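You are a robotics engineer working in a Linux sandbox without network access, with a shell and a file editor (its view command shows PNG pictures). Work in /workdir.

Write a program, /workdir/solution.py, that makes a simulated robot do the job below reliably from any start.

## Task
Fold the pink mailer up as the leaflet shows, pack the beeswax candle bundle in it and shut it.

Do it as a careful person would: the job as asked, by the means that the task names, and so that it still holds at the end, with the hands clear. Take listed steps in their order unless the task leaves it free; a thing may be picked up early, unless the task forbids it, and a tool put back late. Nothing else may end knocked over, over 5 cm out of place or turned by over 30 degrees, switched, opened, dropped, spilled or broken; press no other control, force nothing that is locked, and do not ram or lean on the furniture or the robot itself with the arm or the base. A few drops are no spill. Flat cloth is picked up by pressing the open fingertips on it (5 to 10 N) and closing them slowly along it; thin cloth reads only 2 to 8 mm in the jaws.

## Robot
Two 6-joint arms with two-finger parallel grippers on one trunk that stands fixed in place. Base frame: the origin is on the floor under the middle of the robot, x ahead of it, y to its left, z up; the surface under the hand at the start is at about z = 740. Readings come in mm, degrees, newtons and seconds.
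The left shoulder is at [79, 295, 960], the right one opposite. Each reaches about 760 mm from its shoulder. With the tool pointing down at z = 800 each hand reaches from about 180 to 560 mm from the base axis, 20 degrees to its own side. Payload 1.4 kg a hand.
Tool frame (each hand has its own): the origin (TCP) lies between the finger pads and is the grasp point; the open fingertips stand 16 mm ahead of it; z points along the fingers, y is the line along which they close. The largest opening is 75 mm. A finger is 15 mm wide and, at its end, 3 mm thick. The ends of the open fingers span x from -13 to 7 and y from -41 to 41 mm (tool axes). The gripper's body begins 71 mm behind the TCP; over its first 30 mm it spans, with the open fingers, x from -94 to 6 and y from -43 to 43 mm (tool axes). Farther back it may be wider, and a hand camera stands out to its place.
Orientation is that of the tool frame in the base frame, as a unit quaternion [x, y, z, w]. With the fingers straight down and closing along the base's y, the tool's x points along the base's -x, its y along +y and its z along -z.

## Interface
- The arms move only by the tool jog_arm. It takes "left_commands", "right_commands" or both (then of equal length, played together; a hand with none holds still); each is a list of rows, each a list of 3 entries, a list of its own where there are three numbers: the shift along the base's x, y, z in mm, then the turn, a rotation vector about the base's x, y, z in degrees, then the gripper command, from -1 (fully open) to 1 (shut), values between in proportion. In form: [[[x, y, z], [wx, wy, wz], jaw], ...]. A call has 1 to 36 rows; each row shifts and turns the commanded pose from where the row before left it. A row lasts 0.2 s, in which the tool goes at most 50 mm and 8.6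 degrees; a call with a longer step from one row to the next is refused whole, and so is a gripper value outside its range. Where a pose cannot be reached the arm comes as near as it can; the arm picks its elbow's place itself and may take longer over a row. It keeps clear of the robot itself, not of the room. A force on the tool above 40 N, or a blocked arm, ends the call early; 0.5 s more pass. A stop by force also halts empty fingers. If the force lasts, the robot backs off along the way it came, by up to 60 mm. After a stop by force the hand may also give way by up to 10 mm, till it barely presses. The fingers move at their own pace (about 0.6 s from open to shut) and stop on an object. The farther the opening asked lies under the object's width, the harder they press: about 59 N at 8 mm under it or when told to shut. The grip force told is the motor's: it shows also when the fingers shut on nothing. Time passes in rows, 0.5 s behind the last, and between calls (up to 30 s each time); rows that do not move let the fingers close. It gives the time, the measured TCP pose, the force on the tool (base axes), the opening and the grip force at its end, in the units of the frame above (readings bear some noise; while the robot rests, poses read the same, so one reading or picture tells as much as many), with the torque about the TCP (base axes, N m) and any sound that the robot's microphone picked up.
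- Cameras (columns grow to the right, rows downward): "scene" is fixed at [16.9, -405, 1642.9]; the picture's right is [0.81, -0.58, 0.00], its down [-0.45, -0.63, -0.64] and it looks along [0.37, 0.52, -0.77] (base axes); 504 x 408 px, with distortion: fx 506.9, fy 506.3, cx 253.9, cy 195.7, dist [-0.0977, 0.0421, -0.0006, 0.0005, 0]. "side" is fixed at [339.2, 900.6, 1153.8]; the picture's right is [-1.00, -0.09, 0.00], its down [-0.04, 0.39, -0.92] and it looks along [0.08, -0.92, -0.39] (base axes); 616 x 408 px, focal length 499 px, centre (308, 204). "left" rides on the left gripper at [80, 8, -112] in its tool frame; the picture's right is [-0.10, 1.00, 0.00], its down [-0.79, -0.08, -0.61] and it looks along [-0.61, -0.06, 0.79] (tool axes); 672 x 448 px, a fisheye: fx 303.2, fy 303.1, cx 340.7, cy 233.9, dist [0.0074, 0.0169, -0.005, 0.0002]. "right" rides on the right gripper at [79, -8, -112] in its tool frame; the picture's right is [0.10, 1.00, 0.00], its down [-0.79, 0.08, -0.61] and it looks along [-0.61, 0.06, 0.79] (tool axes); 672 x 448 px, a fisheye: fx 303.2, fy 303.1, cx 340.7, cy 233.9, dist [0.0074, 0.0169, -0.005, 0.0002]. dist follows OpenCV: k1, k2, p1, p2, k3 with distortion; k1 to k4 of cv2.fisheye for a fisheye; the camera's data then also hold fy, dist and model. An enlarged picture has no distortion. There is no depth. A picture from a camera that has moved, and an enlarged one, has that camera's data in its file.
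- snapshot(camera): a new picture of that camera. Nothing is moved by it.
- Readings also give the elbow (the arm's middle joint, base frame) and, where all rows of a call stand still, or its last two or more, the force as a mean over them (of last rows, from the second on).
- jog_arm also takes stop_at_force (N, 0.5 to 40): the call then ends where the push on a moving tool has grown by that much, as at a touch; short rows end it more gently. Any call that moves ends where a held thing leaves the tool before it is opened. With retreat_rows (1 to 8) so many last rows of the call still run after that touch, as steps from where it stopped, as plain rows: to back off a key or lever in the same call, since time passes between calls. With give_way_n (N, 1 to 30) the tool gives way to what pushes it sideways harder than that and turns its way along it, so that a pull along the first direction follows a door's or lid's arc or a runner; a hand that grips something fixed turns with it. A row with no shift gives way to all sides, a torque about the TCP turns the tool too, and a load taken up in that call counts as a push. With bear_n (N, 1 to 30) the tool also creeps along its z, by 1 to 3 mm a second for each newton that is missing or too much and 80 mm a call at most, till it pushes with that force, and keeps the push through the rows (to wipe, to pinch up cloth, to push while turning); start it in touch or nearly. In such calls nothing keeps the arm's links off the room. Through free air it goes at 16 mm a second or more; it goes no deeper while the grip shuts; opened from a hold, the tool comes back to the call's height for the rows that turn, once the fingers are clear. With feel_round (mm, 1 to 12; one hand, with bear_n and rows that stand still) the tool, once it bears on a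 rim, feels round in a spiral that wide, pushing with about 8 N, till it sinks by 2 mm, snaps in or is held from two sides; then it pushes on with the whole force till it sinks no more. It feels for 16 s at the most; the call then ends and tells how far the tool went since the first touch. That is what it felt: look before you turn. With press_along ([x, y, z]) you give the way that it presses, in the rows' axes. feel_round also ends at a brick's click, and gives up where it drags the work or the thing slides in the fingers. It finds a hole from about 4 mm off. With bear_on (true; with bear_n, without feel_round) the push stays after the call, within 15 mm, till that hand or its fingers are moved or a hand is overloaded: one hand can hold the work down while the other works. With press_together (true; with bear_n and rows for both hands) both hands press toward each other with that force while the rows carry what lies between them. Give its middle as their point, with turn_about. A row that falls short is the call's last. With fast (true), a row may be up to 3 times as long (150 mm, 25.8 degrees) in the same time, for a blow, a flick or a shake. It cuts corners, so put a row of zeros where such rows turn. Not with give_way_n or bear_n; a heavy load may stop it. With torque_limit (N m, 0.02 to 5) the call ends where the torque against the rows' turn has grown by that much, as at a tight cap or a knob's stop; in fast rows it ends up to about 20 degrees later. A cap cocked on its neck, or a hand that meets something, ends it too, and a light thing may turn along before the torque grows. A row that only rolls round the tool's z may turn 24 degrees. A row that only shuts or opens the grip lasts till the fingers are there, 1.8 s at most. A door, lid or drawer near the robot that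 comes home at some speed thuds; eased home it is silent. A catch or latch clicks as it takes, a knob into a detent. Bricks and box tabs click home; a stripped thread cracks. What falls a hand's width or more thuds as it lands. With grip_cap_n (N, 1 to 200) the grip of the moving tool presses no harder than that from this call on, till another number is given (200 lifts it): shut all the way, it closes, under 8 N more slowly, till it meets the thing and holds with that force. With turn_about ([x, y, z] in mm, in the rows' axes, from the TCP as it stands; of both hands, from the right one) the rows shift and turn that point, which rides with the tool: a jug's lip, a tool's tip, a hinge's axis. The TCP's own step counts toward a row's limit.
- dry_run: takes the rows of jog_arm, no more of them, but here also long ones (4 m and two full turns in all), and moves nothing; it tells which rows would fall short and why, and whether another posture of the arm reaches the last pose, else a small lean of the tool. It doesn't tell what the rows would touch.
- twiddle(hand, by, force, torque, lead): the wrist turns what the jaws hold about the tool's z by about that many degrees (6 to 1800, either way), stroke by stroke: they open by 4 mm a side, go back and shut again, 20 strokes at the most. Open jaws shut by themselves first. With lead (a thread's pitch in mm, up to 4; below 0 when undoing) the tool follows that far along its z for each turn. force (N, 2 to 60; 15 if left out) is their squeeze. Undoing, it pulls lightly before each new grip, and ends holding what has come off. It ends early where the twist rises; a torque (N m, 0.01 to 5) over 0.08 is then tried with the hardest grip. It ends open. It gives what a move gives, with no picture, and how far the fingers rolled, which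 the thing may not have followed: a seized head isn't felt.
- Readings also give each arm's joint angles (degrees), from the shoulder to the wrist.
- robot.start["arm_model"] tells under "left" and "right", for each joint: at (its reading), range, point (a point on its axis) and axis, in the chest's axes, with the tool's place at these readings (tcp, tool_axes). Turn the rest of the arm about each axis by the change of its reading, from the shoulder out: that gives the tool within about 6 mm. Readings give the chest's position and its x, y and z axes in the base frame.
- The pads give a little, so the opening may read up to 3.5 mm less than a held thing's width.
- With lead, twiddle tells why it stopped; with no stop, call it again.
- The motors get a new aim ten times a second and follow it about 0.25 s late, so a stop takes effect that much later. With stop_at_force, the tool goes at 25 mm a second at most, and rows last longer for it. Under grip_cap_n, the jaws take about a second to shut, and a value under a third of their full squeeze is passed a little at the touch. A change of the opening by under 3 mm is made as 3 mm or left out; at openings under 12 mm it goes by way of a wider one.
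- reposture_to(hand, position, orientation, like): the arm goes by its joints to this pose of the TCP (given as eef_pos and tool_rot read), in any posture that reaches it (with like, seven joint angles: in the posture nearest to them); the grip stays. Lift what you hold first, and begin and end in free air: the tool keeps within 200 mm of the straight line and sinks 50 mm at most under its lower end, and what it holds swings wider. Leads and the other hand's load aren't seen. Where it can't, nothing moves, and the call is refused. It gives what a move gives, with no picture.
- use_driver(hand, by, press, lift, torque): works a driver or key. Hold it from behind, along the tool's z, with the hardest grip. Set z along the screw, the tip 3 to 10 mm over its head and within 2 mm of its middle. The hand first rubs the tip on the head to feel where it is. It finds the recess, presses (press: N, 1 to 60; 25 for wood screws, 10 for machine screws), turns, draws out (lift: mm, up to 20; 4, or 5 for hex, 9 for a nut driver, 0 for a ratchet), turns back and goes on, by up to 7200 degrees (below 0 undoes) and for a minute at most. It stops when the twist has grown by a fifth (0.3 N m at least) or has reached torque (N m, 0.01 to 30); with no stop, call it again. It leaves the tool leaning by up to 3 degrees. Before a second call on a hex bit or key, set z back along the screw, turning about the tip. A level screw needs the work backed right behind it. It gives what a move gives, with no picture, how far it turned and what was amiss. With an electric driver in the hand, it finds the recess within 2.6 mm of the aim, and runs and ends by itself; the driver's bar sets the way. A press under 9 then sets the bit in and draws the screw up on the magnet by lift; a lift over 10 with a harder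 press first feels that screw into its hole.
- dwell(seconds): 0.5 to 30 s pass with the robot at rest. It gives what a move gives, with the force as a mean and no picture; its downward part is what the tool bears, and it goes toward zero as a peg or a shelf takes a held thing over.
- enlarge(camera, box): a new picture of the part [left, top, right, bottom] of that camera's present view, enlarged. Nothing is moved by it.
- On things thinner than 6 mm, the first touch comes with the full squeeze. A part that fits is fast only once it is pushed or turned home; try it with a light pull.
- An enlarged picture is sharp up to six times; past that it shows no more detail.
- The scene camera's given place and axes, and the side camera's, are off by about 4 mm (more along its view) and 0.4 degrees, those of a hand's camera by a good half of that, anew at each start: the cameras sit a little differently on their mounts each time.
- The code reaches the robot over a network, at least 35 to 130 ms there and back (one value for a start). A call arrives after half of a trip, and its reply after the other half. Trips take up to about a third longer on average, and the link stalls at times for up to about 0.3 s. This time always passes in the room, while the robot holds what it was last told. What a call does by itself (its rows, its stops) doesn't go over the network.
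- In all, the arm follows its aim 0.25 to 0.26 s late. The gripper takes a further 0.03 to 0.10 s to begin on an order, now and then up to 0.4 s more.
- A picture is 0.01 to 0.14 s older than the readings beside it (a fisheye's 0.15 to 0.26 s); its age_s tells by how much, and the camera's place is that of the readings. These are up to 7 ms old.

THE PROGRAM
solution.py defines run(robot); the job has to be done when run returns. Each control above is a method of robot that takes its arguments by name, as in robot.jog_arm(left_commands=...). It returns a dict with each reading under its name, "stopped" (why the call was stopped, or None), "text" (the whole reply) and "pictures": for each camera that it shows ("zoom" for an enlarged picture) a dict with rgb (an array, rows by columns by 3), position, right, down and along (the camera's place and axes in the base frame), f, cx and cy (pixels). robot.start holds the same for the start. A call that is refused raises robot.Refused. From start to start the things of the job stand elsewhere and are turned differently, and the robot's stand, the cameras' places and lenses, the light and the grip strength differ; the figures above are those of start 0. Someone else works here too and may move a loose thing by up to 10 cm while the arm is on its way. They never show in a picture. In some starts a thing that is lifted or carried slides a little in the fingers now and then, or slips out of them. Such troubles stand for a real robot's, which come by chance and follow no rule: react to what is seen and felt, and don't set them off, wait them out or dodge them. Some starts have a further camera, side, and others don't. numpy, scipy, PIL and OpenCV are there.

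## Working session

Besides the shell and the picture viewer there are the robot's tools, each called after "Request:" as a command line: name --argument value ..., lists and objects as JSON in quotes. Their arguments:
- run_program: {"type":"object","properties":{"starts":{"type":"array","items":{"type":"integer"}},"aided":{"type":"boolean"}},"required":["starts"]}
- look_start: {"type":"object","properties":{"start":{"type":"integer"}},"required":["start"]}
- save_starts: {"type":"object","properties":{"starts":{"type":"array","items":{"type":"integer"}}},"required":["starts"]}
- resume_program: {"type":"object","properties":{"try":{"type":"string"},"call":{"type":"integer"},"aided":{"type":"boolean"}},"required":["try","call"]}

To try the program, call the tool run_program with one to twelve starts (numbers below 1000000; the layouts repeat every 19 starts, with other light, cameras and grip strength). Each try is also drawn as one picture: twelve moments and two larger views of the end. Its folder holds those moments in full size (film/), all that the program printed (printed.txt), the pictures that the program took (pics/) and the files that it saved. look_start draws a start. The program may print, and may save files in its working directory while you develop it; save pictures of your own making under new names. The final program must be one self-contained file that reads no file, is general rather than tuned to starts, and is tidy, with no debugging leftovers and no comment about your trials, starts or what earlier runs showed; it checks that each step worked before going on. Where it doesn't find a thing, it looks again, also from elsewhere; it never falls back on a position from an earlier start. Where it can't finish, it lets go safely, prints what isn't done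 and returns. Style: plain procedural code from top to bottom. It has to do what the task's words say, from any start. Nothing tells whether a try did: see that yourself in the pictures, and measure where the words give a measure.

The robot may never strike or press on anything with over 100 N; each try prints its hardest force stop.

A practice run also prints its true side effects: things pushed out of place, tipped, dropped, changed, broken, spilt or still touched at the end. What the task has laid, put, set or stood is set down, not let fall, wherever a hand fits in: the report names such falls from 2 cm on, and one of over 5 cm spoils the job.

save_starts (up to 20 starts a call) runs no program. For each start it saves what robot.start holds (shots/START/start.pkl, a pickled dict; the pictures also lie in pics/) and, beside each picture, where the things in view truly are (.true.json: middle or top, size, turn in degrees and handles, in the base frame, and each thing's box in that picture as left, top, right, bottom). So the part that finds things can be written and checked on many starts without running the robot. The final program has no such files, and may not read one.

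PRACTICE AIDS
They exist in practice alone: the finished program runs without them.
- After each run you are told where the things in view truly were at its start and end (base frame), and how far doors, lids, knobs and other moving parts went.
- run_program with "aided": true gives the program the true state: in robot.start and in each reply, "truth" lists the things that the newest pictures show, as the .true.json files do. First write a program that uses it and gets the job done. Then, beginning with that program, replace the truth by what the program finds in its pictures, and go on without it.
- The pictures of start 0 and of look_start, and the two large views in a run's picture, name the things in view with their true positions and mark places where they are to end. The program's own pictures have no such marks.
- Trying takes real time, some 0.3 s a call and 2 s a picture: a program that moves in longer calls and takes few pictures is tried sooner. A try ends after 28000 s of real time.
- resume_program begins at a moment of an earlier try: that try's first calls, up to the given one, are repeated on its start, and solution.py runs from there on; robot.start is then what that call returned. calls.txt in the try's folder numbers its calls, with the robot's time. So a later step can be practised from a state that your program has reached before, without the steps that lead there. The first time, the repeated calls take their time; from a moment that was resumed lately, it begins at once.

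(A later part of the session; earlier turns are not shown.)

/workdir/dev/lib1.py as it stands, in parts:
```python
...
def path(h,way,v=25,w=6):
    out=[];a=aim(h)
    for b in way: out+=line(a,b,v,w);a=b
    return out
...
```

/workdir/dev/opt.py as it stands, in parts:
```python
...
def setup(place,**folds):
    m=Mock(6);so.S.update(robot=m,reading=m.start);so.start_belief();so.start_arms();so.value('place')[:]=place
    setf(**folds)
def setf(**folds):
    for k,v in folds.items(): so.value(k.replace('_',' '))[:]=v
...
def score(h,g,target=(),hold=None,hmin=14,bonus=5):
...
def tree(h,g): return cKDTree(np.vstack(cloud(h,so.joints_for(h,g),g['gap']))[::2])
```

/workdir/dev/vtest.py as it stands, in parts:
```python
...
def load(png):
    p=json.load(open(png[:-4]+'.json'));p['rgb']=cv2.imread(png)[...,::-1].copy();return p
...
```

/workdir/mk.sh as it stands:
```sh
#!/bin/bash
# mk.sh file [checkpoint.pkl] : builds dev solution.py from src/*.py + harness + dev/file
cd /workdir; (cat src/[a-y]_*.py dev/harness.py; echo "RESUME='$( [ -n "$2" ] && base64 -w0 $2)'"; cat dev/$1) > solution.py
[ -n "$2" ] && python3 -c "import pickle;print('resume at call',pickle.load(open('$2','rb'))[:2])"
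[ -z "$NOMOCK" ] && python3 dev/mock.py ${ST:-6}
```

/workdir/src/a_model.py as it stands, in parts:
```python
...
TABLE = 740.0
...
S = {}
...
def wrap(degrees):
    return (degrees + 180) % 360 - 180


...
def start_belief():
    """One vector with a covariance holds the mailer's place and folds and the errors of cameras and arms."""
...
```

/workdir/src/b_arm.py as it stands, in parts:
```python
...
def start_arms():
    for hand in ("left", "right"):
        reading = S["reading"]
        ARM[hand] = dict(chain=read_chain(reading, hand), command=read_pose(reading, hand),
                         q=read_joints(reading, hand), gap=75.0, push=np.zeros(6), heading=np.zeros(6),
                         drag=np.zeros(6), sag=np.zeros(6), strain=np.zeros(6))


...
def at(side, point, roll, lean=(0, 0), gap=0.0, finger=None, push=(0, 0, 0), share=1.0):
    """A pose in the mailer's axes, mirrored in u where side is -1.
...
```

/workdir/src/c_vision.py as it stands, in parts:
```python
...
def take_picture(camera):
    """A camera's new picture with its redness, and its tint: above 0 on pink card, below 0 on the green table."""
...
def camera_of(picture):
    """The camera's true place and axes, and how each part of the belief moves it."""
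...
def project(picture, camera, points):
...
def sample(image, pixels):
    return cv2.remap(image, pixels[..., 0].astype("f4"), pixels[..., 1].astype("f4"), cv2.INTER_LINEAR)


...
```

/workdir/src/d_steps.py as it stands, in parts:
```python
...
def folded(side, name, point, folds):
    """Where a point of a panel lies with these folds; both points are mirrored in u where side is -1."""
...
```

View /workdir/runs/083_start6/film.png

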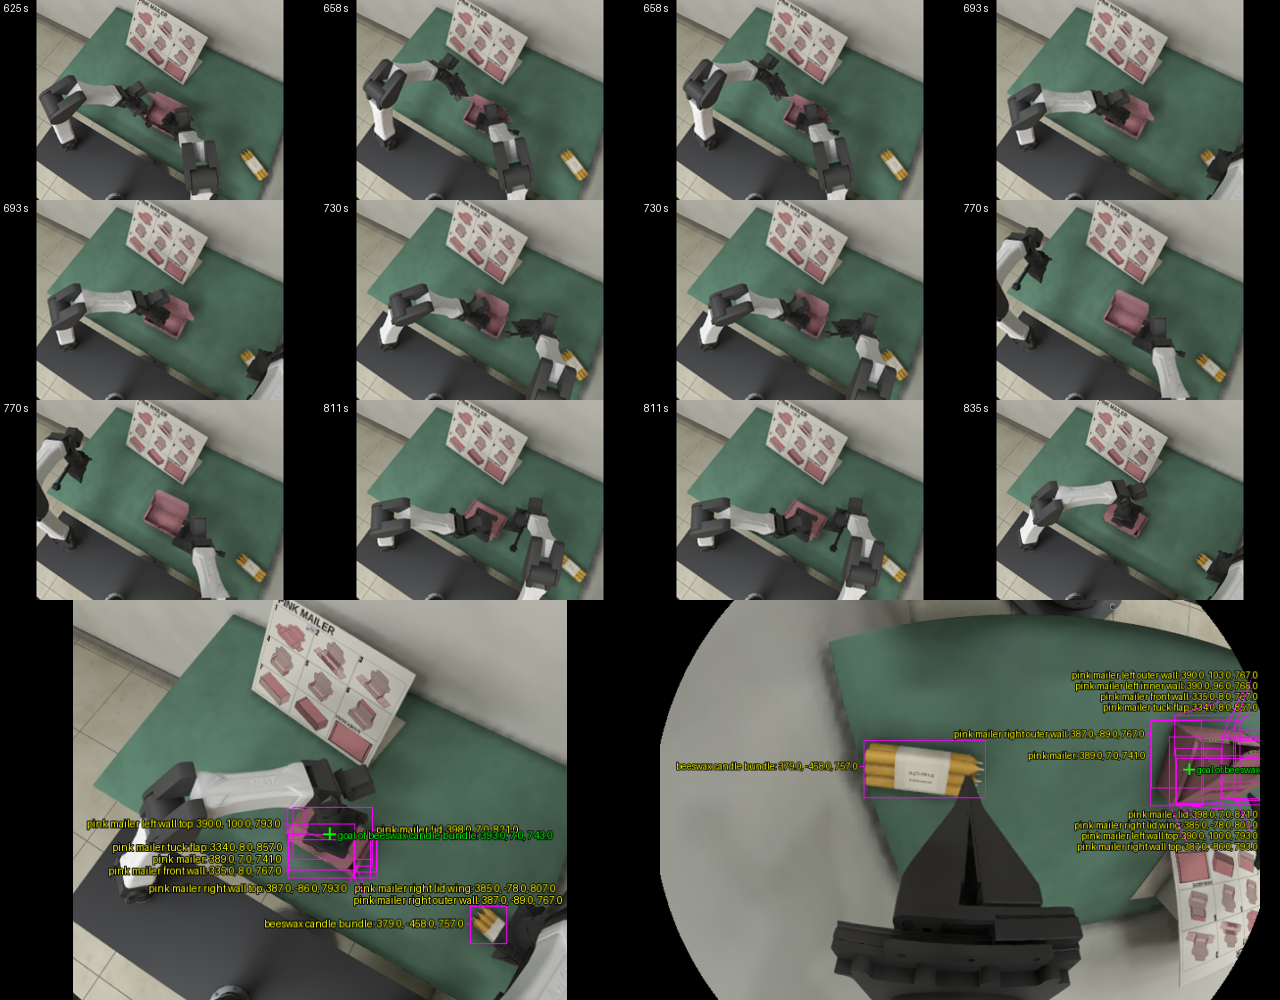

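```bash
cd /workdir; tail -c 2500 runs/083_start6/printed.txt; cat shots/6/pics/*scene.true.json | head -c 3000
```

```text
] end: lw=88 rw=24 tu=-6? | box [ 2 -0  1] -0
== wing2 call 346
hold e[-4.7 -4.9 -1 ] r[-0.9 0.7 0.1] F[-4 -5 23] w0.0 g44
[709] right wing: lid=3/-1 rw=51/24
e[-3 -0.5 2.3] r[0.1 0.5 0.1] F[ 1 6 -1] w0.0 g41 [-0.2 -0.1  0.3 -1.2  0.8  0.1]
[713] right wing: lid=3/-1 rw=84/24
e[ 3.2 -0.6 -1.6] r[ 0 -0.5 -0.7] F[ 2 4 -1] w0.0 g41 [ 0.3 -0.1  0.5  0.  -0.  -0.1]
[717] right wing: rw=126/24
e[ 0.6 2.8 -1 ] r[ 0.7 -0.1 -0.4] F[ 3 -5 2] w0.0 g41 [ 0.1  0.2 -0.2  1.5  0.2 -0.3]
[721] right wing: lid=-4 rw=148/24
e[ 3.3 -1.3 -2.5] r[-0.6 -0.6 -0.5] F[ 3 -5 2] w0.0 g41 [ 0.6  0.3  0.   1.6 -1.  -0.3]
[731] end: lw=88 rw=88 tu=-6? | box [2 0 1] -0
== wing1 call 382
bundle grip 0.0
(379.0, -458.0, 757.0, 75.0)
[770] end: lw=88 rw=88 tu=-6 | box [2 0 1] -0
== packing call 394
hold e[ 5.4 -3.6 -8.4] r[-0.6 -1.8 -0.3] F[ 2 1 25] w0.0 g46
[789] lid: lid=37/-2 lw=88 rw=88 tu=17/-6 | box [1 0 1] -0
e[-3  4  3.7] r[0.9 0.1 0.5] F[3 5 2] w69.8 g0
[793] lid: lid=82/-2 lw=88 rw=89 tu=17/-6 | box [1 0 1] -0
e[-3  0.3 -1.1] r[-0  0.2 0.5] F[0 1 3] w69.8 g0
[797] (87, 35, 4): lid=86/-2 tu=37/-6
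e[-3.3 1.2 0.7] r[0.3 0.6 0.7] F[-2 -1 6] w69.8 g0 [ 0.4 -0.1 -0.2 -1.7 -0.9 -0.9]
[799] (85, 58, 5, 1): lid=86/-2 tu=48/-6
e[-3.6 -1.5 3.4] r[ 0.9 1.5 -0.5] F[-4 -9 11] w70.1 g1 [-0.   0.6 -0.5 -2.6 -2.6  0.2]
[801] (82, 72, 5, 2): lid=86/-2 tu=53/-6
e[-3.5 -4.5 -0.2] r[-0.8 1.3 -0.7] F[ -9 -14 12] w70.1 g1 [-0.6  1.4 -0.8 -4.  -3.2  1. ]
[803] (76, 84, 5, 2): lid=86/-2 tu=55/-6
e[-4.7 -3.8 -7 ] r[-1.7 0.6 -0.1] F[-5 -9 -2] w70.3 g2 [-0.3  1.1 -1.1 -4.  -1.1  1.1]
[806] (68, 96, 5, 1.5): lid=74/-2 tu=16/-6
e[16.6 25.8 26.3] r[ 6.1 -4.8 1.7] F[-0 -0 -3] w69.8 g0 [ 0.4  0.6  0.4  0.6 -2.1  0.9]
[808] (60, 105, 5, 1): lid=80/-2 tu=16/-6
e[ 0.3 1.5 -0.2] r[ 0.4 -0  0.1] F[ 1 -1 -2] w69.8 g0 [ 0.9  0.9  1.1  4.  -4.3  1.4]
[810] (58, 113, 5): lid=80/-2 tu=16/-6
e[-0.6 -3.2 -3.9] r[-1  0 -0.5] F[-1 -2 -1] w69.8 g0 [ 0.9  0.7  0.7  3.9 -3.7  1.4]
[813] (67, 112, 5): lid=87/-2 tu=16/-6
e[-1.1 -1.8 -1.3] r[-0.8 0.1 0.1] F[ 0 -2 4] w70.1 g0 [ 1.   0.5  0.5  2.3 -1.6  1.1]
[817] -20: lid=86/-2 lw=89 rw=89 tu=16/-6
e[5.1 3.1 3.1] r[ 0.5 -1.4 -0.2] F[-3 -1 2] w49.9 g0
[819] -5: lid=87/-2 lw=89 rw=89 tu=15/-6
e[ 2.6 -1.8 -2.5] r[-0.3 -0.4 -0.2] F[-3 -4 3] w49.9 g0
[821] pressed: lid=87/-2 lw=89 rw=89 tu=14/-6
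e[ 1.5 9.5 -0.1] r[ 2.4 0.4 -0 ] F[-3 -3 8] w60.0 g0
[831] free: lid=56/-2 lw=88 rw=89 tu=13/-6 | box [1 6 1] -2
[835] end: lid=56/-2 lw=88 rw=88 tu=13/-6 | box [-0  6  1] -2
== closing call 440
{"time_s": 0.0, "things": [{"name": "pink mailer", "centre": [323.0, 268.0, 741.0], "size": [191.0, 108.0, 3.0], "yaw": -90.0, "tilt": 0, "foot_top_z": [740.0, 743.0], "box": [119, 184, 205, 254]}, {"name": "beeswax candle bundle", "centre": [485.0, -208.0, 757.0], "size": [142.0, 51.0, 34.0], "yaw": -54.0, "tilt": 0, "foot_top_z": [740.0, 774.0], "box": [328, 238, 391, 266]}, {"name": "pink mailer inside", "top": [327.0, 268.0, 743.0], "size": [147.0, 81.0], "yaw": -90.0}, {"name": "pink mailer front wall", "centre": [244.0, 267.0, 741.0], "moves": "turns", "axis": [-0.01, 1.0, 0.0], "pivot": [269.0, 267.0, 741.0], "now": 0.0, "shut_open": [90.0, 0.0], "box": [109, 218, 181, 271]}, {"name": "pink mailer left front ear", "centre": [244.0, 383.0, 741.0], "handles": [[248.0, 401.0, 741.0]], "moves": "turns", "axis": [1.0, 0.01, 0.0], "pivot": [242.0, 359.0, 741.0], "now": -0.0, "shut_open": [90.0, 0.0], "box": [98, 211, 119, 235]}, {"name": "pink mailer left outer wall", "centre": [322.0, 389.0, 741.0], "moves": "turns", "axis": [1.0, 0.01, 0.0], "pivot": [322.0, 363.0, 741.0], "now": -0.0, "shut_open": [90.0, 0.0], "box": [103, 183, 143, 218]}, {"name": "pink mailer back wall", "centre": [403.0, 268.0, 741.0], "moves": "turns", "axis": [0.01, -1.0, 0.0], "pivot": [377.0, 268.0, 741.0], "now": -0.0, "shut_open": [90.0, 0.0], "box": [144, 175, 214, 217]}, {"name": "pink mailer right front ear", "centre": [246.0, 151.0, 741.0], "handles": [[250.0, 133.0, 741.0]], "moves": "turns", "axis": [-1.0, -0.01, 0.0], "pivot": [244.0, 175.0, 741.0], "now": -0.0, "shut_open": [90.0, 0.0], "box":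 [171, 254, 197, 275]}, {"name": "pink mailer left wall top", "centre": [322.0, 418.0, 741.0], "moves": "turns", "axis": [1.0, 0.01, 0.0], "pivot": [322.0, 414.0, 741.0], "now": 0.0, "shut_open": [90.0, 0.0], "box": [102, 190, 117, 208]}, {"name": "pink mailer right outer wall", "centre": [324.0, 146.0, 741.0], "moves": "turns", "axis": [-1.0, -0.01, 0.0], "pivot": [324.0, 172.0, 741.0], "now": -0.0, "shut_open": [90.0, 0.0], "box": [182, 218, 222, 264]}, {"name": "pink mailer left back ear", "centre": [400.0, 384.0, 741.0], "handles": [[396.0, 403.0, 741.0]], "moves": "turns", "axis": [1.0, 0.01, 0.0], "pivot": [403.0, 361.0, 741.0], "now": 0.0, "shut_open": [90.0, 0.0]}, {"name": "pink mailer left inner wall", "centre": [322.0, 446.0, 741.0], "handles": [[322.0, 463.0, 741.0]], "moves": "turns", "axis": [1.0, 0.01, 0.0], "pivot": [322.0, 421.0, 741.0], "now": 0.0, "shut_open": [90.0, 0.0], "box": [90, 186, 111, 207]}, {"name": "pink mailer right wall top", "centre": [324.0, 117.0, 741.0], "moves": "turns", "axis": [-1.0, -0.01, 0.0], "pivot": [324.0, 121.0, 741.0], "now": 0.0, "shut_open": [90.0, 0.0], "box": [200, 228, 223, 263]}, {"name": "pink mailer right back ear", "centre": [402.0, 152.0, 741.0], "handles": [[398.0, 134.0, 741.0]], "moves": "turns", "axis": [-1.0, -0.01, 0.0], "pivot": [404.0, 176.0, 741.0], "now": 0.0, "shut_open": [90.0, 0.0], "box": [205, 202,
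```

```bash
cd /workdir; grep -n "" runs/083_start6/calls.txt | sed -n 382,398p | cut -c1-330; ls runs/083_start6/pics | tail -20; cat dev/mock.py
```

```text
382:382 731.2 s snapshot
383:383 734.4 s jog_arm
384:384 740.2 s jog_arm
385:385 743.6 s jog_arm
386:386 745.2 s jog_arm
387:387 751.7 s jog_arm
388:388 753.5 s jog_arm
389:389 759.3 s jog_arm
390:390 761.6 s jog_arm
391:391 763.2 s jog_arm
392:392 765.0 s jog_arm
393:393 767.0 s jog_arm
394:394 770.1 s jog_arm
395:395 774.1 s jog_arm
396:396 774.2 s snapshot
397:397 775.5 s jog_arm
398:398 777.0 s jog_arm
373_right.json
373_right.png
378_left.json
378_left.png
406_left.json
406_left.png
411_left.json
411_left.png
416_right.json
416_right.png
444_right.json
444_right.png
459_right.json
459_right.png
464_left.json
464_left.png
493_zoom.json
493_zoom.png
import sys,pickle,json,io,contextlib,numpy as np,cv2
sys.path.insert(0,'/workdir')
from scipy.spatial.transform import Rotation as Rot
import solution as so
def grid(*ax): return np.array(np.meshgrid(*ax)).reshape(3,-1).T
def finger_pts():
    P=[]
    for h in list(np.arange(0,30,2.5))+list(np.arange(30,81,4.)):
        x0=-np.interp(h,[0,36,50,58,63,80],[7,37,58,78,94,94]);t=np.interp(h,[0,60,62,80],[2.5,18,22,22])
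        for x in np.linspace(x0,6,int((6-x0)/4)+2): P+= [(x,0,-h),(x,t,-h)]
    return np.array(P)
FP=finger_pts()
BODY=np.vstack([grid(np.linspace(-94,6,21),np.linspace(-43,43,18),[-82,-100]),
  np.array([(-44+29*np.cos(a),29*np.sin(a),-h) for a in np.linspace(0,6.28,24) for h in range(100,216,6)]),
  grid(np.arange(-15,80,4.),[-5,5],[-140,-150]),grid(np.linspace(70,104,8),np.linspace(-22,22,9),np.linspace(-118,-155,8))])
def ball(r,n=60):
    k=np.arange(n)+.5;z=1-2*k/n;a=k*2.39996;return r*np.c_[np.sqrt(1-z*z)*np.cos(a),np.sqrt(1-z*z)*np.sin(a),z]
def cloud(h,q,gap):
    a=so.ARM[h];tcp,R,Jm,P=so.forward(a['chain'],q+np.radians(so.value(h+' joints')));tip=tcp+so.value(h+' shift')+R@so.TIP
    f=FP+[0,gap/2,0];F=np.vstack([f,f*[1,-1,1]])@R.T+tip
    w=tip+R@[-44,0,-187];d=P[4]-w;d/=np.linalg.norm(d)
    rest=[BODY@R.T+tip]+[w+d*k+ball(35,150) for k in(50,70)]+[P[3]+ball(38)]+[P[3]+(P[2]-P[3])*k+ball(40) for k in(.2,.4,.6,.8,1)]
    return F,np.vstack(rest)
from scipy.spatial import cKDTree
MASK={}
for n,p in so.PANELS.items():
    m=np.ones((700,700),'u1');cv2.fillPoly(m,[((p['outline']+350)*16).astype('i4')],0,shift=4);MASK[n]=cv2.distanceTransform(m,cv2.DIST_L2,5)
def panel_dist(X,ignore=()):
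    L=so.to_box(X);out={}
    for n,(R,t) in so.panel_places().items():
        if any(i==n or n.endswith(' '+i) for i in ignore): continue
        l=(X-t)@R;ij=np.clip(np.round(l[:,:2]+350).astype(int),0,699);d=np.hypot(MASK[n][ij[:,1],ij[:,0]],np.maximum(abs(l[:,2]-1.3)-1.3,0));k=d.argmin();out[n]=(d[k],L[k])
    return out
REC={}
def record():
    st=so.S.get('stage');r=REC.setdefault(st,{});C={h:cloud(h,so.ARM[h]['q'],so.ARM[h]['gap']) for h in so.ARM};A={h:np.vstack(C[h]) for h in C}
    def put(k,d,info=''):
        if d<r.get(k,(99,))[0]: r[k]=(d,info)
    put('hands',cKDTree(A['left'][::3]).query(A['right'][::3],distance_upper_bound=60)[0].min(),f"{so.aimed('left')['tip'].round()}{so.aimed('right')['tip'].round()}")
    for h in C:
        X=np.vstack(cloud(h,so.ARM[h]['q']+so.lead_of(so.ARM[h]),so.ARM[h]['gap']));X=X[X[:,0]<230];X=X[abs(X[:,1])<460]
        tp=so.to_box(so.aimed(h)['tip']).round()
        if len(X): put(h[0]+' beam',np.hypot(np.maximum(X[:,0]-150,0),np.maximum(abs(X[:,2]-875)-45,0)).min(),tp)
        put(h[0]+' table',np.vstack([C[h][1],C[h][0][np.tile(FP[:,2]<-25,2)]])[:,2].min()-740,tp)
        lo,hi=so.ARM[h]['chain']['range'].T;m=np.degrees(np.minimum(so.ARM[h]['q']-lo,hi-so.ARM[h]['q']));put(h[0]+' joint',m.min(),f'J{m.argmin()+1}{tp}')
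        if 1:
            X=np.vstack([C[h][1],C[h][0][np.tile(FP[:,2]<-12,2)]])
            for n,(d,p) in panel_dist(X,so.S.get('ignore',())).items():
                if p[2]>14: put(h[0]+' '+n,d,f'tip{tp}@{p.round()}')
class Mock:
    mock=True
    class Refused(Exception): pass
    def __init__(s,st):
        s.start=pickle.load(open(f'/workdir/shots/{st%19}/start.pkl','rb'));s.start['truth']=json.load(open(f'/workdir/shots/{st%19}/pics/000_scene.true.json'))['things']
        s.P={h:so.read_pose(s.start,h) for h in('left','right')};s.r=dict(s.start,text='',truth=[],stopped=None)
    def jog_arm(s,**k):
        r=dict(s.r);n=0
        for h in s.P:
            n=max(n,len(k.get(h+'_commands',[])));a=so.ARM[h];r[h+'_gripper_width']=max(a['gap'],2)
            if h+'_commands' in k and so.inverse(a['chain'],*a['command']) is None: print('command out of reach',file=sys.stderr)
            r[h+'_joint angles']=np.insert(np.degrees(a['q']),2,0);p,R=so.forward(a['chain'],a['q'])[:2];r[h+'_eef_pos']=p;r[h+'_tool_rot']=Rot.from_matrix(R).as_quat()
        r['clock']+=.6+.2*n;s.r=r;return r
    def snapshot(s,**k): return s.r
    def enlarge(s,**k): return s.r
    def dwell(s,**k): return s.r
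_move=so.move
def move(ways,step=30,swivel=7,rest=1,free=False,**k):
    steps={h:so.in_steps(h,g,min(step,20),min(swivel,6)) for h,g in ways.items()};keep={h:(so.ARM[h]['q'],so.ARM[h]['gap'],so.ARM[h]['push']) for h in ways}
    for i in range(max(map(len,steps.values()))):
        for h,g in steps.items():
            g=g[min(i,len(g)-1)];q=so.joints_for(h,g,-99)
            if q is None or so.joints_for(h,g) is None: print('UNREACH',so.S.get('stage'),h,so.to_box(g['tip']),None if q is None else np.degrees(q).round(),file=sys.stderr);raise SystemExit
            so.ARM[h].update(q=q,gap=g['gap'],push=g['push'])
        record()
    for h in ways: so.ARM[h].update(q=keep[h][0],gap=keep[h][1],push=keep[h][2])
    _move(ways,step,swivel,rest,False,**k)
so.move=move
def see(p):
    if so.doubt('place')[0]>200: b=so.S['true']['box'];so.value('place')[:]=b[0],b[1],b[3]
    so.BELIEF['cov']=np.eye(len(so.BELIEF['cov']))*.3;so.S['votes']=(99,0);return True
so.see=see;so.take_picture=lambda c:dict(name=c);so.see_fingertips=lambda p:None
if __name__=='__main__':
    m=Mock(int(sys.argv[1]));b=io.StringIO()
    try:
        with contextlib.redirect_stdout(b): so.run(m)
        print('mock ok',round(m.r['clock']))
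    except SystemExit: pass
    except Exception as e:
        import traceback;print(b.getvalue()[-300:]);print(''.join(traceback.format_tb(e.__traceback__)[-3:]),repr(e))
    lim=lambda k:45 if k=='hands' else 28 if 'beam' in k else 7
    for st,r in REC.items():
        o='; '.join(f'{k} {d:.0f} {i}' for k,(d,i) in r.items() if d<lim(k))
        if o: print(st+':',o.replace('. ',' ').replace('  ',' ').replace('.]',']'))
```

```bash
cd /workdir; python3 - <<'E'
import cv2,json,numpy as np
ims=[]
for s in range(0,18):
    t=json.load(open(f'shots/{s}/pics/000_scene.true.json'))['things']
    b=[x for x in t if 'bundle' in x['name']][0]
    im=cv2.imread(f'shots/{s}/pics/000_scene.png')
    if 'box' not in b: print(s,'no box');continue
    l,t_,r,bo=b['box'];cx,cy=(l+r)//2,(t_+bo)//2
    im=cv2.copyMakeBorder(im,60,60,60,60,0)
    ims.append(cv2.resize(im[cy:cy+120,cx:cx+120],None,fx=1.7,fy=1.7))
while len(ims)%6: ims.append(ims[0]*0)
top=np.vstack([np.hstack(ims[i:i+6]) for i in range(0,len(ims),6)])
r=[cv2.resize(cv2.imread(f'shots/{s}/pics/000_right.png'),(408,272)) for s in (1,7,15)]
cv2.imwrite('m.png',np.vstack([top,np.hstack(r)]))
E
```

```text
(no output)
```

View /workdir/m.png

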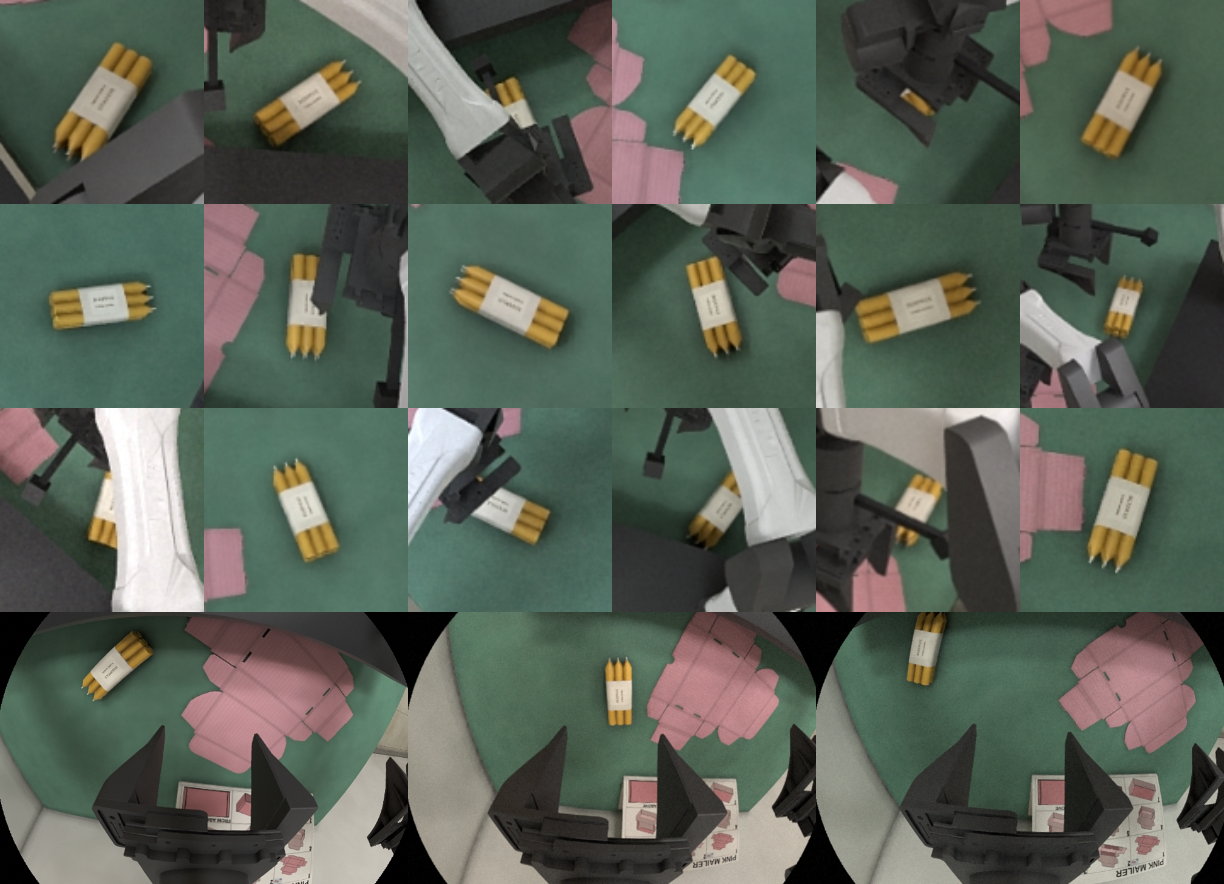

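```bash
cd /workdir
grep -h "back:" runs/056_start6/printed.txt runs/065_start6/printed.txt | head -8
cat > /tmp/o3.py <<'E'
import sys;sys.path.insert(0,'/workdir/dev')
from opt import *
import itertools
def both(k,**f):
    setf(**{k+'_'+a:b for a,b in f.items()})
setup((380,0,-90),front=89,back=89,tuck=0,lid=0)
for k in ('left','right'): both(k,front_ear=90,back_ear=90,outer=90,top=88,inner=92,wing=90)
for hl in (32,42):
  H=so.at(-1,(93,0,55),90,(hl,0));print('holder',hl,score('left',H,target=('left top','left outer','left inner')));T=tree('left',H)
  for lid,tuck in ((0,0),(0,30),(-10,60),(-15,90),(-30,90),(-45,90),(-45,60)):
    setf(lid=lid,tuck=tuck);res={}
    for u,roll in itertools.product((0,20,40),(0,180)):
        p=so.folded(1,'tuck',(u,209.7+22,1.3),{})
        res[u,roll]=score('right',so.at(1,p,roll,(0,-(lid+tuck-1)),3),target=('tuck',),hold=T,hmin=300,bonus=8) if 0 else score('right',so.at(1,p,roll,(0,-(lid+tuck-1)),3),target=('tuck',),hold=T,hmin=35,bonus=8)
    print(lid,tuck,[(k,res[k][1]) for k in sorted(res,key=lambda k:-res[k][0])[:3]])
  for lid,tuck in ((0,-6),(-17,42),(-25,42),(-25,20)):
    setf(lid=lid,tuck=tuck);res={}
    for v,lu,lv,roll in itertools.product((0,5,10,15),(0,12,20,28),(0,-6,-12,-16),(180,0)):
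        res[v,lu,lv,roll]=min(score('right',so.at(1,(0,v,z),roll,(lu,lv),60),hold=T) for z in (12,30,55,85))
    print('pack',lid,tuck,[(k,res[k][1]) for k in sorted(res,key=lambda k:-res[k][0])[:2]])
E
python3 /tmp/o3.py
```

```text
[285] back: fr=87/90 lfe=-13/-6 ba=127/39 rfe=-13 li=6/3 rw=49 tu=-29/48 | box [ 3 -4  1] -1
[290] back: fr=87/90 lfe=-13/-6 ba=128/39 rfe=-13 li=6/3 rw=49 tu=-29/48 | box [ 3 -4  1] 0
[292] back: fr=80/90 lfe=-13/-6 ba=139/39 rfe=-13 lbe=-5/-0 rbe=-6/0 li=21/3 rw=24/49 tu=-53/48 | box [ 4 -7  2] 1
[323] back: fr=87 lfe=-13 ba=124/41 rfe=-13 li=7/3 rw=14 tu=-24/45 | box [ 7 -7  3] 1 tilt 1
[328] back: fr=87 lfe=-13 ba=125/41 rfe=-13 li=4 rw=14 tu=-24/45 | box [  4 -11   1] 1
[330] back: fr=87 lfe=-13 ba=137/41 rfe=-13 li=11/3 rw=14 tu=-42/45 | box [  4 -11   1] 1
holder 32 (np.float64(13.159380168192483), 'left wing:12 lid:14 left back ear:14')
0 0 [((40, 0), 'J6:0 lid:22 tuck:22'), ((20, 0), 'J6:-2 lid:22 tuck:22'), ((0, 0), 'J6:-4 lid:22 tuck:22')]
0 30 [((40, 180), 'lid:21 tuck:22 right wing:45'), ((20, 180), 'lid:21 tuck:22 hands:38'), ((0, 180), 'hands:17 lid:21 tuck:22')]
-10 60 [((40, 180), 'lid:21 tuck:22 hands:38'), ((20, 180), 'lid:21 tuck:22 hands:26'), ((0, 180), 'hands:18 lid:21 tuck:22')]
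-15 90 [((40, 180), 'hands:18 lid:21 tuck:22'), ((40, 0), 'J6:14 right wing:17 lid:21'), ((20, 0), 'J6:13 lid:21 hands:22')]
-30 90 [((40, 180), 'hands:17 lid:21 tuck:22'), ((40, 0), 'J6:6 right wing:17 lid:21'), ((20, 0), 'J6:4 lid:21 hands:21')]
-45 90 [((40, 180), 'lid:21 hands:21 tuck:22'), ((20, 180), 'hands:5 lid:21 tuck:22'), ((40, 0), 'J6:3 right wing:17 lid:21')]
-45 60 [((40, 180), 'J4:19 lid:21 tuck:22'), ((20, 180), 'J4:12 lid:21 tuck:22'), ((40, 0), 'J6:2 lid:21 tuck:22')]
pack 0 -6 [((10, 20, -12, 180), 'hands:4 lid:6 tuck:11'), ((15, 20, -16, 180), 'front:2 lid:6 back:6')]
pack -17 42 [((5, 28, -6, 180), 'tuck:5 front:6 lid:8'), ((10, 20, -12, 180), 'front:4 lid:10 back:10')]
pack -25 42 [((0, 28, 0, 180), 'tuck:6 lid:6 back:8'), ((5, 28, -6, 180), 'front:6 back:9 lid:9')]
pack -25 20 [((0, 28, 0, 180), 'lid:6 back:8 front:8'), ((5, 28, -6, 180), 'front:6 back:9 lid:9')]
holder 42 (np.float64(15.061916241980839), 'left back ear:14 left front ear:14 left outer:19')
0 0 [((40, 0), 'J6:0 lid:22 tuck:22'), ((20, 0), 'J6:-2 lid:22 tuck:22'), ((0, 0), 'J6:-4 lid:22 tuck:22')]
0 30 [((40, 180), 'lid:21 tuck:22 right wing:45'), ((20, 180), 'lid:21 tuck:22 J4:43'), ((0, 180), 'lid:21 tuck:22 J4:41')]
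-10 60 [((40, 180), 'lid:21 tuck:22 right wing:42'), ((20, 180), 'lid:21 tuck:22 hands:37'), ((0, 180), 'lid:21 tuck:22 hands:27')]
-15 90 [((40, 180), 'lid:21 tuck:22 hands:33'), ((20, 180), 'hands:15 lid:21 tuck:22'), ((40, 0), 'J6:14 right wing:17 lid:21')]
-30 90 [((40, 180), 'lid:21 tuck:22 hands:33'), ((20, 180), 'hands:14 lid:21 tuck:22'), ((40, 0), 'J6:6 right wing:17 lid:21')]
-45 90 [((40, 180), 'lid:21 tuck:22 hands:36'), ((20, 180), 'hands:19 lid:21 tuck:22'), ((0, 180), 'hands:4 lid:21 tuck:22')]
-45 60 [((40, 180), 'J4:19 lid:21 tuck:22'), ((20, 180), 'J4:12 lid:21 tuck:22'), ((40, 0), 'J6:2 lid:21 tuck:22')]
pack 0 -6 [((10, 12, -12, 180), 'left wing:6 lid:6 front:7'), ((10, 20, -12, 180), 'front:4 lid:6 back:10')]
pack -17 42 [((10, 12, -12, 180), 'left wing:6 front:7 hands:9'), ((5, 28, -6, 180), 'tuck:5 front:6 lid:8')]
pack -25 42 [((5, 20, -6, 180), 'front:8 back:10 lid:10'), ((0, 20, 0, 180), 'tuck:7 lid:8 back:9')]
pack -25 20 [((0, 20, 0, 180), 'lid:8 back:9 front:9'), ((5, 20, -6, 180), 'front:8 back:10 lid:10')]
```

```bash
cd /workdir; cat dev/vtest.py | head -30; cat >> src/c_vision.py <<'E'
def top_view(picture, height):
    """Points 2 mm apart on a level plane over the table, and the picture's red, green and blue at each."""
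    points = np.mgrid[40:760:2.0, -680:600:2.0, TABLE + height:TABLE + height + 1][..., 0].transpose(1, 2, 0)
    colours = sample(picture["rgb"], project(picture, camera_of(picture), points))
    return points[..., :2], *colours.astype("f4").transpose(2, 0, 1)


def find_bundle(picture):
    """The middle and direction of the yellow wax in a picture and whether the whole bundle shows, or None."""
    points, red, green, blue = top_view(picture, 24)
    wax = cv2.morphologyEx(((red > green) & (green > 1.6 * blue + 8)).astype("u1"), cv2.MORPH_OPEN, np.ones((3, 3)))
    if wax.sum() < 30:
        return None
    densest = points.reshape(-1, 2)[cv2.blur(wax.astype("f4"), (41, 41)).argmax()]
    spots = points[(wax > 0) & (np.linalg.norm(points - densest, axis=2) < 150)]
    axes = np.linalg.eigh(np.cov(spots.T))[1]
    low, high = np.percentile(spots @ axes, (1, 99), axis=0)
    width, length = high - low
    return dict(centre=axes @ (low + high) / 2, yaw=np.degrees(np.arctan2(axes[1, 1], axes[0, 1])),
                whole=42 < width < 72 and 118 < length < 156, size=(width, length))


E
cat > /tmp/b1.py <<'E'
import sys,pickle,json;sys.path.insert(0,'/workdir')
import numpy as np,solution as so
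np.set_printoptions(precision=0,suppress=True)
class R:
    def snapshot(s,camera): return st
for n in range(19):
    st=pickle.load(open(f'/workdir/shots/{n}/start.pkl','rb'));so.S.update(robot=R(),reading=st);so.start_belief();so.start_arms()
    b=[x for x in json.load(open(f'/workdir/shots/{n}/pics/000_scene.true.json'))['things']+json.load(open(f'/workdir/shots/{n}/pics/000_right.true.json'))['things'] if 'bundle' in x['name']][0]
    o=''
    for c in ('scene','right'):
        f=so.find_bundle(so.take_picture(c))
        o+=f' | {c} '+(f"{f['centre']-b['centre'][:2]} {so.wrap(2*(f['yaw']-b['yaw']))/2:.0f} {f['whole']} {np.array(f['size'])}" if f else 'none')
    print(n,o)
E
NOMOCK=1 ./mk.sh s1.py; python3 /tmp/b1.py
```

```text
import sys,pickle,json,time,glob,numpy as np,cv2
np.set_printoptions(precision=1,suppress=True,linewidth=200)
exec(''.join(open(f).read() for f in sorted(glob.glob('/workdir/src/[a-c]_*.py'))))
class R:
    def snapshot(s,camera): return dict(pictures={camera:s.p})
def load(png):
    p=json.load(open(png[:-4]+'.json'));p['rgb']=cv2.imread(png)[...,::-1].copy();return p
def begin(st):
    S['robot']=R();S['start']=S['reading']=pickle.load(open(f'/workdir/shots/{st}/start.pkl','rb'));start_belief();start_arms()
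def pic_of(cam,p):
    S['robot'].p=p;pic=take_picture(cam)
    if cam in ARM:
        s=S['start'];p0=s['pictures'][cam];tcp,tool=read_pose(s,cam);ax=lambda p:Rotation.from_matrix(np.array([p['right'],p['down'],p['along']]).T).as_matrix()
        T=ax(p)@ax(p0).T;pic['q']=inverse(ARM[cam]['chain'],np.array(p['position'])+T@(tcp-p0['position']),T@tool)
    return pic
def overlay(pic,k=1):
    im=cv2.resize(pic['rgb'][...,::-1].copy(),None,fx=k,fy=k);cam=camera_of(pic);rim=visible_rim(cam[0]);v=evidence(pic)[0]
    for p,e,b in zip(project(pic,cam,rim[0]),v,rim[3]):
        cv2.circle(im,tuple((np.clip((p+.5)*k-.5,-99,9999)*16).astype(int).tolist()),16,((255,255,0) if b else (0,255,0)) if e>0 else (0,0,255) if e<0 else (255,0,0),-1,cv2.LINE_AA,4)
    return im
if __name__=='__main__':
    for st in range(19):
        begin(st);expect('place',(350,120,0),0);t=time.time()
        T=[x for x in json.load(open(f'shots/{st}/pics/000_scene.true.json'))['things'] if x['name']=='pink mailer']
        ok=see(pic_of('scene',S['start']['pictures']['scene']))
        print(st,ok,np.array(S['votes']),value('place')-[*T[0]['centre'][:2],T[0]['yaw']] if T else value('place'),doubt('place'),round(time.time()-t,1))
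0  | scene [-0.  3.] -1 True [ 53. 142.] | right [35. 11.] -2 False [ 73. 154.]
1  | scene [ 5. -4.] 1 True [ 52. 141.] | right [-1.  2.] -0 True [ 49. 142.]
2  | scene [-51.   4.] -47 False [39. 41.] | right [ 8. 12.] -2 True [ 50. 125.]
3  | scene [10.  9.] 1 True [ 51. 137.] | right [-12.  -8.] 2 True [ 69. 135.]
4  | scene [-44.  25.] 18 False [18. 42.] | right [-33.  24.] 7 False [49. 51.]
5  | scene [5. 3.] 0 True [ 53. 140.] | right [-22. -69.] 24 False [50. 67.]
6  | scene [-12.  -7.] 1 True [ 50. 137.] | right [-47.  61.] -83 False [37. 73.]
7  | scene [-1. 16.] 4 True [ 51. 137.] | right [-6.  0.] -3 True [ 50. 139.]
8  | scene [ 5. -1.] 0 True [ 53. 137.] | right [-7.  0.] 2 True [ 71. 140.]
9  | scene [-13.  -1.] 0 True [ 51. 137.] | right [-7.  4.] -3 True [ 50. 141.]
10  | scene [-3.  1.] 0 True [ 51. 140.] | right [-20.  24.] -5 True [ 47. 145.]
11  | scene [ 5. 14.] 0 True [ 51. 146.] | right [-7. 15.] -3 True [ 50. 137.]
12  | scene [-56. -10.] 74 False [40. 49.] | right [ 2. 22.] -1 True [ 55. 138.]
13  | scene [ 0. -2.] 0 True [ 52. 138.] | right [-12.  20.] 6 False [ 54. 156.]
14  | scene [ 24. -46.] 88 False [33. 52.] | right [ 2. 10.] -6 True [ 66. 141.]
15  | scene [-7. 10.] 9 True [ 53. 126.] | right [24. -2.] 5 True [ 57. 140.]
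16  | scene [ -0. -20.] 8 True [ 52. 145.] | right [2. 8.] -1 True [ 58. 139.]
17  | scene [-4.  8.] 0 True [ 51. 139.] | right [-11.   9.] 4 False [ 74. 152.]
18  | scene [1. 4.] 0 True [ 51. 136.] | right [-40.  -4.] 8 True [ 68. 130.]
```

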